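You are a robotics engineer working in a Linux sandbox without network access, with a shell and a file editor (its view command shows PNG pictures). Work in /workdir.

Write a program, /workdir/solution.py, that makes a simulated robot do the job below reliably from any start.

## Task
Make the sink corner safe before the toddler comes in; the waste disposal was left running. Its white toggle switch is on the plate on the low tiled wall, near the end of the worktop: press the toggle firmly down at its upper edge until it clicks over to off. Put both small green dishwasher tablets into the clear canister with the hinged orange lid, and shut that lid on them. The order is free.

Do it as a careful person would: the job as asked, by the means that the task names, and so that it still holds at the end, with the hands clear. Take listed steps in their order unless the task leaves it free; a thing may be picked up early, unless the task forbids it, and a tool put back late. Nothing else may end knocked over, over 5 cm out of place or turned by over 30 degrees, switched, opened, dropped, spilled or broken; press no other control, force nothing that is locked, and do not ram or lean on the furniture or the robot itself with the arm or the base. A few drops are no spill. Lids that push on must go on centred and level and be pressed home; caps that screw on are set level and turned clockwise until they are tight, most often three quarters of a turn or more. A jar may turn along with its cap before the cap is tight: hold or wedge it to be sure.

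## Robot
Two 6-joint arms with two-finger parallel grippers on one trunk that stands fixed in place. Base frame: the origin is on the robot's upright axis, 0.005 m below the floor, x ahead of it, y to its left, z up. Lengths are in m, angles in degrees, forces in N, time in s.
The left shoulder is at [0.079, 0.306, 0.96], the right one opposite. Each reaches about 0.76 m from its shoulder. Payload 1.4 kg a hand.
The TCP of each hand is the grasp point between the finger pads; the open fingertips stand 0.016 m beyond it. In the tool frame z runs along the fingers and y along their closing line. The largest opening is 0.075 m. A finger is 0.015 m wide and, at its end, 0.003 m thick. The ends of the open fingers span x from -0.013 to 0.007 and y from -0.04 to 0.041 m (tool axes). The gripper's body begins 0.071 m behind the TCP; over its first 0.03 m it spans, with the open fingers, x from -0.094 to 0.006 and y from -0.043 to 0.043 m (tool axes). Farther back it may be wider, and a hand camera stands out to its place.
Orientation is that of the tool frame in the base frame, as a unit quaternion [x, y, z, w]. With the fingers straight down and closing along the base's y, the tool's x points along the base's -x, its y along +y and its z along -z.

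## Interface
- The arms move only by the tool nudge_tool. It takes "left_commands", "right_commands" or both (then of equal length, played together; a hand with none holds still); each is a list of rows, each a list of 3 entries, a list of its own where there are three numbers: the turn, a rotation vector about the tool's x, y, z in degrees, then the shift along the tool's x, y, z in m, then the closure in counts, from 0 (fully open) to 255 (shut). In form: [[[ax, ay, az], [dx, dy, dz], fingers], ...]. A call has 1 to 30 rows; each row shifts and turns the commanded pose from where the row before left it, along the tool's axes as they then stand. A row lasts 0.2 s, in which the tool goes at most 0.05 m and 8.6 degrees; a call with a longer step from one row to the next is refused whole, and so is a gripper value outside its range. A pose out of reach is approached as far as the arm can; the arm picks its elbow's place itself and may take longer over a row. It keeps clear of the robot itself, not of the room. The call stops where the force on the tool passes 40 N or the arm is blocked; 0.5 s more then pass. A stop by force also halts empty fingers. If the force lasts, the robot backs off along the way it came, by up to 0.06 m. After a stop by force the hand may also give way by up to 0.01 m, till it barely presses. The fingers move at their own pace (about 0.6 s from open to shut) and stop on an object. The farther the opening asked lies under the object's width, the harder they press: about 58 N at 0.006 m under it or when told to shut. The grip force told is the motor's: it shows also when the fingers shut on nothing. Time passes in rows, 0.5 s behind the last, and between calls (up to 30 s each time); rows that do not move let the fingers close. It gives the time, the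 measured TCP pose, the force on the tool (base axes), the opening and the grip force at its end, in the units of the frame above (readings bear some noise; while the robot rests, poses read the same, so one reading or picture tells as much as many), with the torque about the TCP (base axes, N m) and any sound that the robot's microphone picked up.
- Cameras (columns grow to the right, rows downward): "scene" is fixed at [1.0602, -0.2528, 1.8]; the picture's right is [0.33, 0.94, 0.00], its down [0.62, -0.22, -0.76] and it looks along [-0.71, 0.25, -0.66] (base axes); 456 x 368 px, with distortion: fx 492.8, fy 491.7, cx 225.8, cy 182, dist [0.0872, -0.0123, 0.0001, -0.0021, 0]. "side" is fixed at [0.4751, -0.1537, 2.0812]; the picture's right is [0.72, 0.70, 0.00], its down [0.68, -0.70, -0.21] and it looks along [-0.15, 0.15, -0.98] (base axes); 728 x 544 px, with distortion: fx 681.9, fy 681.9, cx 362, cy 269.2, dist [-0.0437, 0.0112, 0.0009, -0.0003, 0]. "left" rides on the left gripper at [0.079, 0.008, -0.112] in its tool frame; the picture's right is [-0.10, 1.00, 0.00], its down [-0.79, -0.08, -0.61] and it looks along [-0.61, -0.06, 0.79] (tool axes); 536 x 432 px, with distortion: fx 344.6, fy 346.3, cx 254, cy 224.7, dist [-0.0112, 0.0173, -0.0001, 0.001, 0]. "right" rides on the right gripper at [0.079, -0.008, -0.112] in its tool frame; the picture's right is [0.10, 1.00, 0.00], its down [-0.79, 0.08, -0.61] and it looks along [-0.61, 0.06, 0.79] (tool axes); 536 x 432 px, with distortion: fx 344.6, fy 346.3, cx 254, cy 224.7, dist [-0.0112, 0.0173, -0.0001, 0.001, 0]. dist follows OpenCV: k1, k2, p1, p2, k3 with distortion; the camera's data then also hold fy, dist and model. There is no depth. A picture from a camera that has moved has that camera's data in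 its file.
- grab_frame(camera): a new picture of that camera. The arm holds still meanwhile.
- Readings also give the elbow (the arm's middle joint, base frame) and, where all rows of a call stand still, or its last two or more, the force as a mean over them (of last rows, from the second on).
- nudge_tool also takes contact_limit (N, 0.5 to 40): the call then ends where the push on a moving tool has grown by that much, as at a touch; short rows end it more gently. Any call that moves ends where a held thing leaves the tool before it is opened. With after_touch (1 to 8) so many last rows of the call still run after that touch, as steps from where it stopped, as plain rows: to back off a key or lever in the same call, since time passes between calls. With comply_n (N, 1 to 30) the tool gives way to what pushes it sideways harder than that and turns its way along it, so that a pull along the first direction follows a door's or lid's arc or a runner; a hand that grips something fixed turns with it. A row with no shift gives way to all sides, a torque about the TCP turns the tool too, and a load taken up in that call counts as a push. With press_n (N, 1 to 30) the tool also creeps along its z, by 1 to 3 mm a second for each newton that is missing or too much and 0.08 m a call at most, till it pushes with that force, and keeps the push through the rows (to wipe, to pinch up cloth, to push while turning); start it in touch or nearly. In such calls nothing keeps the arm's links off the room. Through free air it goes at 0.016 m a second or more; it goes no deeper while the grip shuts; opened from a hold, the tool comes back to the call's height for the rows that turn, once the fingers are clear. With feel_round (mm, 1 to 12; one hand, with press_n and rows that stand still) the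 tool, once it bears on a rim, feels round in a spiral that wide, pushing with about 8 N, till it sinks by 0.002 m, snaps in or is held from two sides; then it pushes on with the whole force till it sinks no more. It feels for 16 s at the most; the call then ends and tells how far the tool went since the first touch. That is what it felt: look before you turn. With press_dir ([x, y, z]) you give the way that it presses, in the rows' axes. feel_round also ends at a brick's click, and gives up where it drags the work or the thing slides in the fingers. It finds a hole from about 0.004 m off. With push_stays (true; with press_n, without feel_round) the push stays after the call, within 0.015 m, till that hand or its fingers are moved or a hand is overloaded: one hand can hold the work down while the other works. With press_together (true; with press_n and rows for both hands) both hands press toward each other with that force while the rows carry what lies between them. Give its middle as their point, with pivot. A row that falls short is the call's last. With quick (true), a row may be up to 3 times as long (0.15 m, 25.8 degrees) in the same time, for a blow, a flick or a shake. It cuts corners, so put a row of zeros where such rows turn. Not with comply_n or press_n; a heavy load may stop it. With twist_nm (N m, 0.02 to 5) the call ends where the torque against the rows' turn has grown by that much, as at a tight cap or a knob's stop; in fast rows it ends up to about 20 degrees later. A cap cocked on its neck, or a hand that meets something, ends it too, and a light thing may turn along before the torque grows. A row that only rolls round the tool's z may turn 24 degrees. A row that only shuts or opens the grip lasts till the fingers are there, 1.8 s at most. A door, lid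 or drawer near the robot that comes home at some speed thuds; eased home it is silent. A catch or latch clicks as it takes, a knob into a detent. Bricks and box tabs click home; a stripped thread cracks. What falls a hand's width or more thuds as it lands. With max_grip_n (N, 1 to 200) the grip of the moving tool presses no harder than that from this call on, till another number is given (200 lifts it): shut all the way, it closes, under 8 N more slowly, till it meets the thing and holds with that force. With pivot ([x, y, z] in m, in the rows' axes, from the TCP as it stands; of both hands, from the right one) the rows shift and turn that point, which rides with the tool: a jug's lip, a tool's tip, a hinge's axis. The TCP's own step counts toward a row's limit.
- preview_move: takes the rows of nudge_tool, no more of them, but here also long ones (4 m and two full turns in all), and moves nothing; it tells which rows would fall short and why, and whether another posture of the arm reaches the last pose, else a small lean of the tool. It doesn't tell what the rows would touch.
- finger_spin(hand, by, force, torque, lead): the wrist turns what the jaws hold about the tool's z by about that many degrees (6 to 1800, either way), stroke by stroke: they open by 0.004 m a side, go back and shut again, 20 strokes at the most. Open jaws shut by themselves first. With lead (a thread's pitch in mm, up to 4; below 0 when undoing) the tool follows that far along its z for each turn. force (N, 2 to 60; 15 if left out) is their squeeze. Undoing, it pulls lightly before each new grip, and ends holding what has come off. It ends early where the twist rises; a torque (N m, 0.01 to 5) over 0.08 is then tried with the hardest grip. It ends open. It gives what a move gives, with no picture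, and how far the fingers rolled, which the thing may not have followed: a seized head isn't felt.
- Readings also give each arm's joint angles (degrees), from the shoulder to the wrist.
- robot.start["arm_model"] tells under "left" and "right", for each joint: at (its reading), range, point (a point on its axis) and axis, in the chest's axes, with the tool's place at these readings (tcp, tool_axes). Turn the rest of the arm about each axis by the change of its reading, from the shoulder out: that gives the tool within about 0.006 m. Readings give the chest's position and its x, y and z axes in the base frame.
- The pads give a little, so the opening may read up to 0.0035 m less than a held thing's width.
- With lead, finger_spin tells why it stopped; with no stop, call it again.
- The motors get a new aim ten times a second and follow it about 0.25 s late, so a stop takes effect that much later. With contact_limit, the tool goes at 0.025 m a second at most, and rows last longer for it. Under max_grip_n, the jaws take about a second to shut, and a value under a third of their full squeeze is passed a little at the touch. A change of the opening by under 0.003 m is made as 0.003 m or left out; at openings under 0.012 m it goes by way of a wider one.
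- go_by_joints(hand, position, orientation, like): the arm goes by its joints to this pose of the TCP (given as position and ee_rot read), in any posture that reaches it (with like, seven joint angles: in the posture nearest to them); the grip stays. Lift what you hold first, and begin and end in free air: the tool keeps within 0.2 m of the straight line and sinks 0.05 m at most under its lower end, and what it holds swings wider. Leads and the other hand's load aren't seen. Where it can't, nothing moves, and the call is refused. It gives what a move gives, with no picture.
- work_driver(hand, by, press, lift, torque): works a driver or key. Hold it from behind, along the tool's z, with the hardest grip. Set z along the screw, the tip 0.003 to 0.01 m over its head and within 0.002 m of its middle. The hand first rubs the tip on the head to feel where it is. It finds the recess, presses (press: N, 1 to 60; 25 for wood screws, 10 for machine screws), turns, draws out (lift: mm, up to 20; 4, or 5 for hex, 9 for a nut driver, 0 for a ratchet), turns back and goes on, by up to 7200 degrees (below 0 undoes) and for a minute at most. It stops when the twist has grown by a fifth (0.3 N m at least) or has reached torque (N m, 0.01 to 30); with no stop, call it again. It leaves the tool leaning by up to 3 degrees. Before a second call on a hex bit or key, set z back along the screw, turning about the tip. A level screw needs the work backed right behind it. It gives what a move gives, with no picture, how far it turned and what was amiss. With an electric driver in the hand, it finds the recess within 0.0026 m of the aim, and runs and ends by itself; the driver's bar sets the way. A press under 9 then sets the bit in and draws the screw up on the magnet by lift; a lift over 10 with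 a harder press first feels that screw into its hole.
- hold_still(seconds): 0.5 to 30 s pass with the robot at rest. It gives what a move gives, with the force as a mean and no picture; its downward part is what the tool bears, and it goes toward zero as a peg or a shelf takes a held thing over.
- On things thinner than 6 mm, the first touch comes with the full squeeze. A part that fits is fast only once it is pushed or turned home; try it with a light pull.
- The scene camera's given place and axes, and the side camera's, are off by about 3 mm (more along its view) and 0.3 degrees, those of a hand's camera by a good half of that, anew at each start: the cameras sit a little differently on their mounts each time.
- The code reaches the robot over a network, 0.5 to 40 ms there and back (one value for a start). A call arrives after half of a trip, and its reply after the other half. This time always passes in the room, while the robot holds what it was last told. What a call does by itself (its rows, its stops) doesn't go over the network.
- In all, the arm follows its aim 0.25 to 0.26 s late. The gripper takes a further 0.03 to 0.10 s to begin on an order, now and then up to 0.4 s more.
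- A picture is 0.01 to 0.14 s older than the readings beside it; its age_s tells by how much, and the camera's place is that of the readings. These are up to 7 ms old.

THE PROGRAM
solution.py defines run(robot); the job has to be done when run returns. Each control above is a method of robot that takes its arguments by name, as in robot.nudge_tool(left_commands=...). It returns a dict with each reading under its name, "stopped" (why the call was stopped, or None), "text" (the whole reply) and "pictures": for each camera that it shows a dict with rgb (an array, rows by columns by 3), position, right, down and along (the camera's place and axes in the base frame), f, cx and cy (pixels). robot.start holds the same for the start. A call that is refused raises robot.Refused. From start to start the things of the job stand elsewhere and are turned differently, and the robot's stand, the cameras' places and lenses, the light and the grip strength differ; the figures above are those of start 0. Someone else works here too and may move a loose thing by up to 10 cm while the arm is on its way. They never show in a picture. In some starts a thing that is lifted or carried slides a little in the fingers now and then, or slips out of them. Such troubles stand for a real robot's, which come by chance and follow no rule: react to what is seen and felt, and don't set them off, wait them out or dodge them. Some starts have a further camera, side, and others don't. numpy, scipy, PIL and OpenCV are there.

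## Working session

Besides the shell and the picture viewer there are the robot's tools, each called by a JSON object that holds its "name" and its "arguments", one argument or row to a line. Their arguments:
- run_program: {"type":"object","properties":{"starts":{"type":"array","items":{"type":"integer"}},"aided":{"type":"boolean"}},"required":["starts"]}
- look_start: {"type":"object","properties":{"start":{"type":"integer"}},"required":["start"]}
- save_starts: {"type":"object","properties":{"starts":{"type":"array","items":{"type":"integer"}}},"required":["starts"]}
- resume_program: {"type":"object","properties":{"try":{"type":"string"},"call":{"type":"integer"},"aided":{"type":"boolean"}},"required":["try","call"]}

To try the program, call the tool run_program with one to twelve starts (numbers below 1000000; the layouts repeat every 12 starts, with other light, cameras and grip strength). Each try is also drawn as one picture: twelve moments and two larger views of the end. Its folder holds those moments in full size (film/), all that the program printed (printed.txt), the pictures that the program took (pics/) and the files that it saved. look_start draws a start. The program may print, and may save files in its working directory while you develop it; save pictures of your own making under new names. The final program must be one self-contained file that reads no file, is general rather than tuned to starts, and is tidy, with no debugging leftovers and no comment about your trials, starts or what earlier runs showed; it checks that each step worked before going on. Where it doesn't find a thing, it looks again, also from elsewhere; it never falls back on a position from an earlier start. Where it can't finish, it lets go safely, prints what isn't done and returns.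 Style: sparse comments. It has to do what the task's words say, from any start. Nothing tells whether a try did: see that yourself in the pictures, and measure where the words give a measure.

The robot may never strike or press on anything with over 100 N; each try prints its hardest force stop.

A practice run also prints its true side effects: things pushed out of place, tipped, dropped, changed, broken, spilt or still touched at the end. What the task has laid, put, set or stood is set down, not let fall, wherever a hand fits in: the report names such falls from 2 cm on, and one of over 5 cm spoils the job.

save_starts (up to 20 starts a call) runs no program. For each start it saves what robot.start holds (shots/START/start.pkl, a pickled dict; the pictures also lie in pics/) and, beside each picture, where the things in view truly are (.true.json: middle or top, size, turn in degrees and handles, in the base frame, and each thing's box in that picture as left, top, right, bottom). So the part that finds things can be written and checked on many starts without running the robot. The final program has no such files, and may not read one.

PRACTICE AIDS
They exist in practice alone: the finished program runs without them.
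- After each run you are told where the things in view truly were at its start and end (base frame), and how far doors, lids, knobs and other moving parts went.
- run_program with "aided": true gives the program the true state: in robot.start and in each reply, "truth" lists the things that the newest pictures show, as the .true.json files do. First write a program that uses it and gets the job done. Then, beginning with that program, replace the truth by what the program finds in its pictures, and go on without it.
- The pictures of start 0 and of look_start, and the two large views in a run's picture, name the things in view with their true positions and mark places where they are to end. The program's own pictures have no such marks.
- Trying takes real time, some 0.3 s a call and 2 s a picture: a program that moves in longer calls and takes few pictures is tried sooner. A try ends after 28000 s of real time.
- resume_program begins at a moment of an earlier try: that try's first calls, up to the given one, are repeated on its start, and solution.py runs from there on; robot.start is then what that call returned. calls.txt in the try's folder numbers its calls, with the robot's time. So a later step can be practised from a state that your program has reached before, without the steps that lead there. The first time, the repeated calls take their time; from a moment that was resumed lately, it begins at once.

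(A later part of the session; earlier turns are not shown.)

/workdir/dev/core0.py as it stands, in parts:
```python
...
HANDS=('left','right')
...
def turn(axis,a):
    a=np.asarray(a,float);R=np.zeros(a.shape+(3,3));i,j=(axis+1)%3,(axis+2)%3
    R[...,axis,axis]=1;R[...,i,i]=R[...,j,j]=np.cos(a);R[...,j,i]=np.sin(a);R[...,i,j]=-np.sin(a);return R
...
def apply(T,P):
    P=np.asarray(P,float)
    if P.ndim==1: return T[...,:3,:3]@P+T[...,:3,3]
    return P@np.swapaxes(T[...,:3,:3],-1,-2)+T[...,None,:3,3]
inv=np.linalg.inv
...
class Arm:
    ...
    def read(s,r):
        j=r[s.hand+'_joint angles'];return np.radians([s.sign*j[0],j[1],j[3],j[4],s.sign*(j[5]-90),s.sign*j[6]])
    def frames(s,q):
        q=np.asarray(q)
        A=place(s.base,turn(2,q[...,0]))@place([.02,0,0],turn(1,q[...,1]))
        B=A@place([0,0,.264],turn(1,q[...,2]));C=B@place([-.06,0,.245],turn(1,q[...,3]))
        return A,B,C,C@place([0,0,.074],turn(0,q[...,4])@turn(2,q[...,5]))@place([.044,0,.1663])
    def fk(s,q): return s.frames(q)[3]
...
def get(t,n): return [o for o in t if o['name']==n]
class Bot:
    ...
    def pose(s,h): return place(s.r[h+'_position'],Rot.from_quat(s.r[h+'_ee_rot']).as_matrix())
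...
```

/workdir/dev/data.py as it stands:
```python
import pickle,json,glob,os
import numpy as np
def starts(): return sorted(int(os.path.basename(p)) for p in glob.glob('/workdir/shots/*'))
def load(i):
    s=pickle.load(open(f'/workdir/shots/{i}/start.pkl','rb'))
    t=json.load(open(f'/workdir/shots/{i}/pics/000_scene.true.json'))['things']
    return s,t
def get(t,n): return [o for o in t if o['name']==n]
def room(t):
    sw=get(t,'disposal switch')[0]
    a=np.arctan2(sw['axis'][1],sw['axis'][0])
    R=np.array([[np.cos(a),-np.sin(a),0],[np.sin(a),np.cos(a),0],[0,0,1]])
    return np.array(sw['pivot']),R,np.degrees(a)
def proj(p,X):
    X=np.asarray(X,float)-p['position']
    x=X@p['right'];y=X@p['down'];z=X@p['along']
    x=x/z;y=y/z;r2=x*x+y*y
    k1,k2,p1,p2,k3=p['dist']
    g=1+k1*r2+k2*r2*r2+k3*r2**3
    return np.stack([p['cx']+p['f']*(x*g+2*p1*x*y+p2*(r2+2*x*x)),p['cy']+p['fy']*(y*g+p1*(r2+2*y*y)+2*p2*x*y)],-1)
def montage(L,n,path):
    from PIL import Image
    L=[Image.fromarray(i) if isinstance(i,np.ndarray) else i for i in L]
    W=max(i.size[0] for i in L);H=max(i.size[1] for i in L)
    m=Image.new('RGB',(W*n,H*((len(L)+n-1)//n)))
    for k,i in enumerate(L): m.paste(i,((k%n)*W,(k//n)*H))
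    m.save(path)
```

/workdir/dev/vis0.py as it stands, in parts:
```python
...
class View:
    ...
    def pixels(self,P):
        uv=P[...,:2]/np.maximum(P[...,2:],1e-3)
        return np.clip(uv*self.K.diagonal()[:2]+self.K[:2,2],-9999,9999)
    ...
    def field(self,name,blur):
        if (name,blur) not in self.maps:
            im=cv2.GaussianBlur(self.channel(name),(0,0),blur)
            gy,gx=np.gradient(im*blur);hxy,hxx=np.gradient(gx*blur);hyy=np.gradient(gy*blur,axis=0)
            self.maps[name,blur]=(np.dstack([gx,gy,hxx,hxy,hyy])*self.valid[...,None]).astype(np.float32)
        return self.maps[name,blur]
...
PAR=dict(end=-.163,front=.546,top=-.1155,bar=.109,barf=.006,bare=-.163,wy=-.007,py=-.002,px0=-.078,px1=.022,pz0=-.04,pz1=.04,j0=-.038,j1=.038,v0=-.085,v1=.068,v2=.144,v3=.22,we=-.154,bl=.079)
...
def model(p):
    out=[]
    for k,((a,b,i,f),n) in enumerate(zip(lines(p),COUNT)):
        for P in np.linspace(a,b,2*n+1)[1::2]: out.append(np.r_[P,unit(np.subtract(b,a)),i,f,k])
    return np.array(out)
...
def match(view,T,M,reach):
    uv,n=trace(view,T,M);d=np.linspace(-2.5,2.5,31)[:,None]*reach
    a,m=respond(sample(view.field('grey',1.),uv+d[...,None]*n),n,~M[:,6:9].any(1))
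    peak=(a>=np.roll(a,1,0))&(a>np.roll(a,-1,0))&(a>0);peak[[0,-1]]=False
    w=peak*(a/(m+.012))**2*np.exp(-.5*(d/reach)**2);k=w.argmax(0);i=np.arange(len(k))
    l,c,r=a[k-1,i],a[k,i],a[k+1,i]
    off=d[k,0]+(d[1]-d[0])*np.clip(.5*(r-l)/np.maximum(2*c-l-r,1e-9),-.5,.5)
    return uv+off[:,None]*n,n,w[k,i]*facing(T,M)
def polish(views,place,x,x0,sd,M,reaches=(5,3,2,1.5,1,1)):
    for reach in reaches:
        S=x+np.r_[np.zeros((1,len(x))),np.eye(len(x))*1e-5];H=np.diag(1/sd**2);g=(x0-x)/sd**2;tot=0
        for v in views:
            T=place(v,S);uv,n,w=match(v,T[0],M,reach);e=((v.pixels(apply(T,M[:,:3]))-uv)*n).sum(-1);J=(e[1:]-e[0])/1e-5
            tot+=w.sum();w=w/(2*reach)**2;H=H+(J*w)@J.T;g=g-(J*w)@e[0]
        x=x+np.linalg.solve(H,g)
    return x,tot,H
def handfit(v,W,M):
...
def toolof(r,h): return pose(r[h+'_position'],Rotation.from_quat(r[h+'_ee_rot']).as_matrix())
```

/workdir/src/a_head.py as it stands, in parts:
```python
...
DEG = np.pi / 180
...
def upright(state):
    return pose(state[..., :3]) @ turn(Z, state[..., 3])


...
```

View /workdir/pics/z.png

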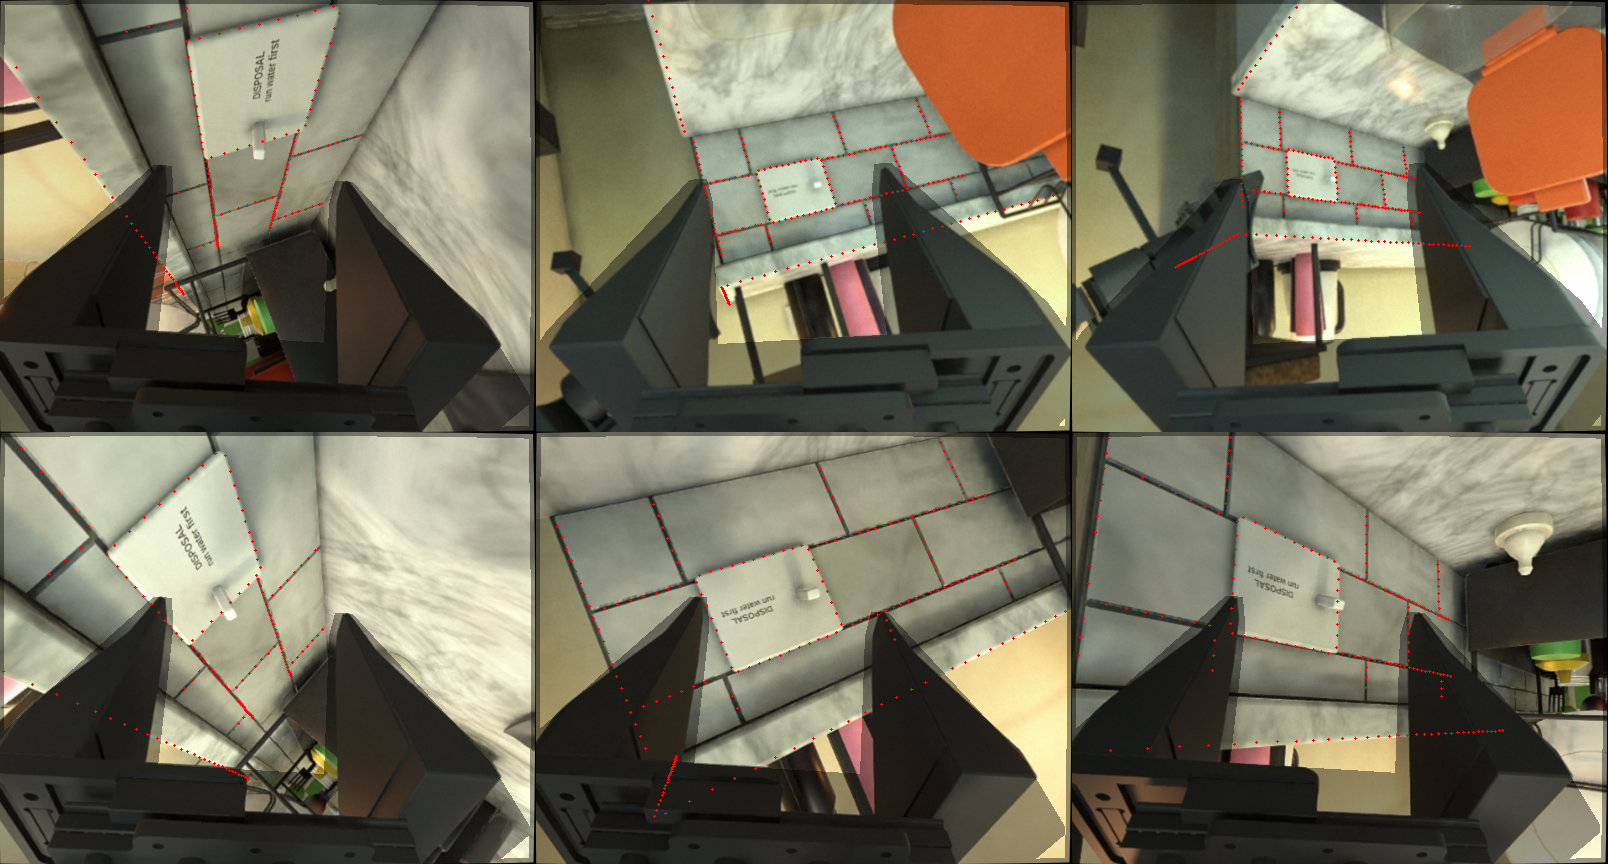

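```bash
cd /workdir/dev; cat > ba.py <<'E'
from vis0 import *
import data,time,pickle
par=dict(PAR);M=model(par);items=[]
for i in data.starts()[:60]:
  s,t=data.load(i);o,R,a=data.room(t)
  for c in('scene','side'):
    v=View(s['pictures'][c]);v.field('grey',1.);v.rgb=None;v.maps={k:m for k,m in v.maps.items()}
    O=inv(v.pose)@pose(o,R);items.append([v,(lambda O:lambda v,S:inv(pose(S[...,:3])@turn(S[...,3:]))@O)(O),np.zeros(6),np.array([.002,.002,.004,.004,.004,.005]),None])
for run in('006_start4','007_start4'):
 for l in pickle.load(open(f'../runs/{run}/log.pkl','rb')):
  if l['tag'] in('cal','switch') or (l['tag']=='hand' and len(items)==120):
    sw=data.get(l['truth'],'disposal switch')[0];W=upright(np.r_[sw['pivot'],np.arctan2(sw['axis'][1],sw['axis'][0])])
    h=l['cam'];v=View(l['pic'],toolof(l['r'],h),l['r'][h+'_width']);x,tot,H,T=handfit(v,W,M)
    items.append([v,(lambda C,O:lambda v,S:C@inv(pose(S[...,:3])@turn(S[...,3:]))@O)(inv(v.pose)@v.tool,inv(v.tool)@W),x,np.array([.01,.01,.01,.05,.05,.05]),l])
keys=[k for k in par if k not in('bl',)];p0=np.array([PAR[k] for k in keys]);psd=np.array([.0003 if k=='top' else .003 for k in keys])
for it,reach in enumerate((4,3,3,2,2,1.5,1.5,1,1)):
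    M=model(par);Ms=np.array([model(dict(par,**{k:par[k]+1e-5}))[:,:3] for k in keys]);p=np.array([par[k] for k in keys])
    A=np.diag(1/psd**2);b=(p0-p)/psd**2;tt=0
    for I in items:
        v,place,x,sd,_=I;x,tot,H=polish([v],place,x,0*sd,sd,M,(reach,reach));I[2]=x;tt+=tot
        T=place(v,x+np.r_[np.zeros((1,6)),np.eye(6)*1e-5]);uv,n,w=match(v,T[0],M,reach);w=w/(2*reach)**2
        e=((v.pixels(apply(T,M[:,:3]))-uv)*n).sum(-1);J=(e[1:]-e[0])/1e-5;K=(((v.pixels(apply(T[0],Ms))-uv)*n).sum(-1)-e[0])/1e-5
        Hx=np.diag(1/sd**2)+(J*w)@J.T;B=(K*w)@J.T;gx=-x/sd**2-(J*w)@e[0]
        A+=(K*w)@K.T-B@inv(Hx)@B.T;b+=-(K*w)@e[0]-B@inv(Hx)@gx
    p=p+np.linalg.solve(A,b);par.update(zip(keys,p))
print(tt,{k:round(float(par[k]),4) for k in par})
ims=[];rows=[]
for v,place,x,sd,l in items[120:]:
    rows.append((l['cam'],l['r'],x));T=place(v,x)
    if l['cam']=='right':
        B=apply(turn(X,20*DEG),[[a,b,c] for a in(-.005,.005) for b in(0,.024) for c in(-.0035,.0035)])
        uv=v.pixels(apply(T,B));c=uv.mean(0).round();im=cv2.resize(cv2.getRectSubPix(v.rgb.astype(np.uint8),(61,61),tuple(c)),None,fx=4,fy=4,interpolation=cv2.INTER_CUBIC)
        for p in uv: cv2.circle(im,tuple(((p-c+30.5)*4).round().astype(int)),1,(255,0,0),-1)
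        ims.append(im)
data.montage(ims[:12],6,'../pics/z.png');pickle.dump(rows,open('cal4.pkl','wb'))
E
python3 ba.py; cat > reg.py <<'E'
from core0 import *
rows=pickle.load(open('cal4.pkl','rb'))
for h in HANDS:
    A=Arm(h);Js=[];Ys=[];Gs=[]
    for c,r,x in rows:
        if c!=h: continue
        q=A.read(r);T=A.fk(q);D=inv(T)@A.fk(q+np.eye(6)*1e-5);J=np.c_[D[:,:3,3],Rot.from_matrix(D[:,:3,:3]).as_rotvec()].T/1e-5
        def U(q):
            F=A.frames(q);return 9.8*(1.2*apply(F[0],[0,0,.13])+.9*apply(F[1],[-.05,0,.12])+.45*apply(F[2],[-.04,0,.06])+.35*apply(F[3],[-.044,0,-.166])+.6*apply(F[3],[-.035,0,-.09]))[...,2]
        Js.append(J);Ys.append(x);Gs.append(-(U(q+np.eye(6)*1e-5)-U(q))/1e-5)
        if h=='left': print(np.degrees(q).round(),np.degrees(np.linalg.solve(J.T@np.diag([16,16,16,1,1,1])@J+1e-2*np.eye(6),J.T@np.diag([16,16,16,1,1,1])@x)).round(1),Gs[-1].round(1))
    w=np.array([1e3]*3+[57.3*4]*3)
    for name,F in(('off',lambda J,G:J),('off+g',lambda J,G:np.c_[J,J*G/[1,8,5,1.5,1,1]]),('off+g+s',lambda J,G:np.c_[J,J*G/[1,8,5,1.5,1,1],J*np.tanh(G/[1,.3,.3,.1,.1,.02])]),('off+tool',lambda J,G:np.c_[J,np.diag([.2,.2,.2,1,1,1])]),('all',lambda J,G:np.c_[J,J*G/[1,8,5,1.5,1,1],np.diag([.2,.2,.2,1,1,1])])):
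        M=np.concatenate([F(J,G)*w[:,None] for J,G in zip(Js,Gs)]);y=np.concatenate([x*w for x in Ys])
        s=np.linalg.solve(M.T@M+np.eye(M.shape[1])/.02**2,M.T@y);e=(y-M@s).reshape(-1,6)
        print(h,name,(np.sqrt((e**2).mean(0))/[1,1,1,4,4,4]).round(2),np.degrees(s).round(1))
E
python3 reg.py
```

```text
19053.37160614608 {'end': -0.1652, 'front': 0.546, 'top': -0.1156, 'bar': 0.1079, 'barf': 0.0098, 'bare': -0.1661, 'wy': -0.0064, 'py': -0.0006, 'px0': -0.0751, 'px1': 0.0239, 'pz0': -0.0375, 'pz1': 0.0393, 'j0': -0.0359, 'j1': 0.0397, 'v0': -0.0823, 'v1': 0.0697, 'v2': 0.1453, 'v3': 0.2213, 'we': -0.1509, 'bl': 0.079}
[-35. -20.  77.  59.  33.  -0.] [ 0.9  2.4 -1.4  3.8 -0.6 -0.2] [-0.   1.7  4.2  1.3 -0.1  0. ]
[-63.  44.  27.  56. -22.  90.] [ 1.3  1.1 -0.   3.1 -0.3  0.1] [-0.  10.1  4.9  1.2  0.1 -0. ]
[-32.  32.  34.  73.  30.  42.] [ 0.3  4.3 -6.9  7.1 -1.4 -0.4] [-0.   8.4  4.5  1.  -0.1 -0. ]
[-39.  35.  24.  77.  20.  40.] [ 0.9  1.8 -1.9  4.7 -0.8 -0.5] [-0.   8.5  4.2  1.1 -0.1 -0. ]
[-69.  33.  23.  82. -20.  -1.] [ 1.   1.   1.   2.  -0.9  0. ] [-0.   8.   4.   1.   0.1 -0. ]
[-68.  34.  22.  79. -24.  40.] [ 0.8  0.9  0.7  2.3 -0.5  0.2] [-0.   8.3  4.   1.   0.2 -0. ]
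[-36.   8.  76.  48.  29.  -0.] [-0.   2.1 -2.   4.1 -1.7 -1. ] [-0.   6.4  5.4  1.1 -0.1  0. ]
[-55.   1.  77.  52.  -0.  -0.] [ 0.9  2.  -1.   3.3 -0.9 -0.3] [-0.   5.3  5.2  1.2  0.   0. ]
[-52.   8.  49.  77.   3.   2.] [ 0.3  1.7 -0.9  3.3 -1.3 -0.5] [-0.   5.2  4.1  1.1 -0.   0. ]
[-48.  40.  19.  69.   5.  99.] [ 0.8  0.6  0.5  3.7 -0.4 -0.3] [-0.   9.1  4.4  1.2  0.  -0. ]
[-45. -16.  92.  52.  12.   0.] [ 0.4  2.1 -1.1  3.4 -1.3 -0.4] [-0.   3.1  5.2  1.2 -0.1  0. ]
[-24.   5.  80.  53.  44.  -0.] [-0.   2.4 -2.6  4.4 -1.6 -1.1] [-0.   5.9  5.2  0.9 -0.2  0. ]
[-49.  28.  33.  68.   1.  78.] [ 1.3  2.3 -2.5  4.7 -0.1  0.1] [-0.   8.   4.4  1.2  0.  -0. ]
left off [2.52 1.88 2.21 0.35 0.41 0.16] [ 0.7  2.1 -1.8  4.1 -0.9 -0.4]
left off+g [2.   1.75 1.73 0.36 0.47 0.19] [ 0.7  2.8 -2.1  2.7 -0.9 -0.3  0.  -0.6  0.   2.2 -0.8 -0.3]
left off+g+s [2.   1.73 1.72 0.35 0.47 0.19] [ 0.7  1.4 -1.2  1.5 -0.8 -0.3  0.  -0.6  0.1  1.9 -0.4 -0.1  0.   1.4 -1.2  1.5 -0.1 -0.1]
left off+tool [1.95 1.98 1.59 0.3  0.45 0.17] [ 0.9  1.2 -1.1  4.3 -0.9 -0.1 -0.6 -0.1  1.4  0.2  0.  -0.1]
left all [1.68 1.87 1.28 0.32 0.44 0.18] [ 0.9  2.  -1.8  3.2 -0.9 -0.1  0.  -0.5  0.1  1.8  0.6 -0.3 -0.5 -0.2  1.3  0.3 -0.  -0.1]
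right off [2.43 1.38 1.48 0.34 0.26 0.14] [ 1.  -1.9  1.6 -1.4  1.2 -0.2]
right off+g [1.85 0.93 1.19 0.31 0.19 0.21] [ 1.  -3.7  1.3 -1.3  1.9 -0.1  0.   2.   0.2 -0.   2.2  1. ]
right off+g+s [1.78 0.9  1.19 0.3  0.18 0.21] [ 1.  -2.   0.8 -1.1  1.  -0.   0.   2.3 -0.1 -0.1  2.2  0.1  0.  -2.   0.8 -0.2 -0.9  0.2]
right off+tool [0.75 0.63 1.43 0.22 0.2  0.15] [ 0.6 -1.9  2.4 -2.4  1.  -0.3 -0.7 -0.2 -1.5 -0.2 -0.2 -0.2]
right all [0.77 0.61 1.28 0.21 0.2  0.17] [ 0.6 -2.6  1.7 -2.4  0.9 -0.2  0.   0.8  0.7  0.1 -0.5  0.7 -0.7 -0.2 -1.4 -0.2 -0.2 -0.2]
```

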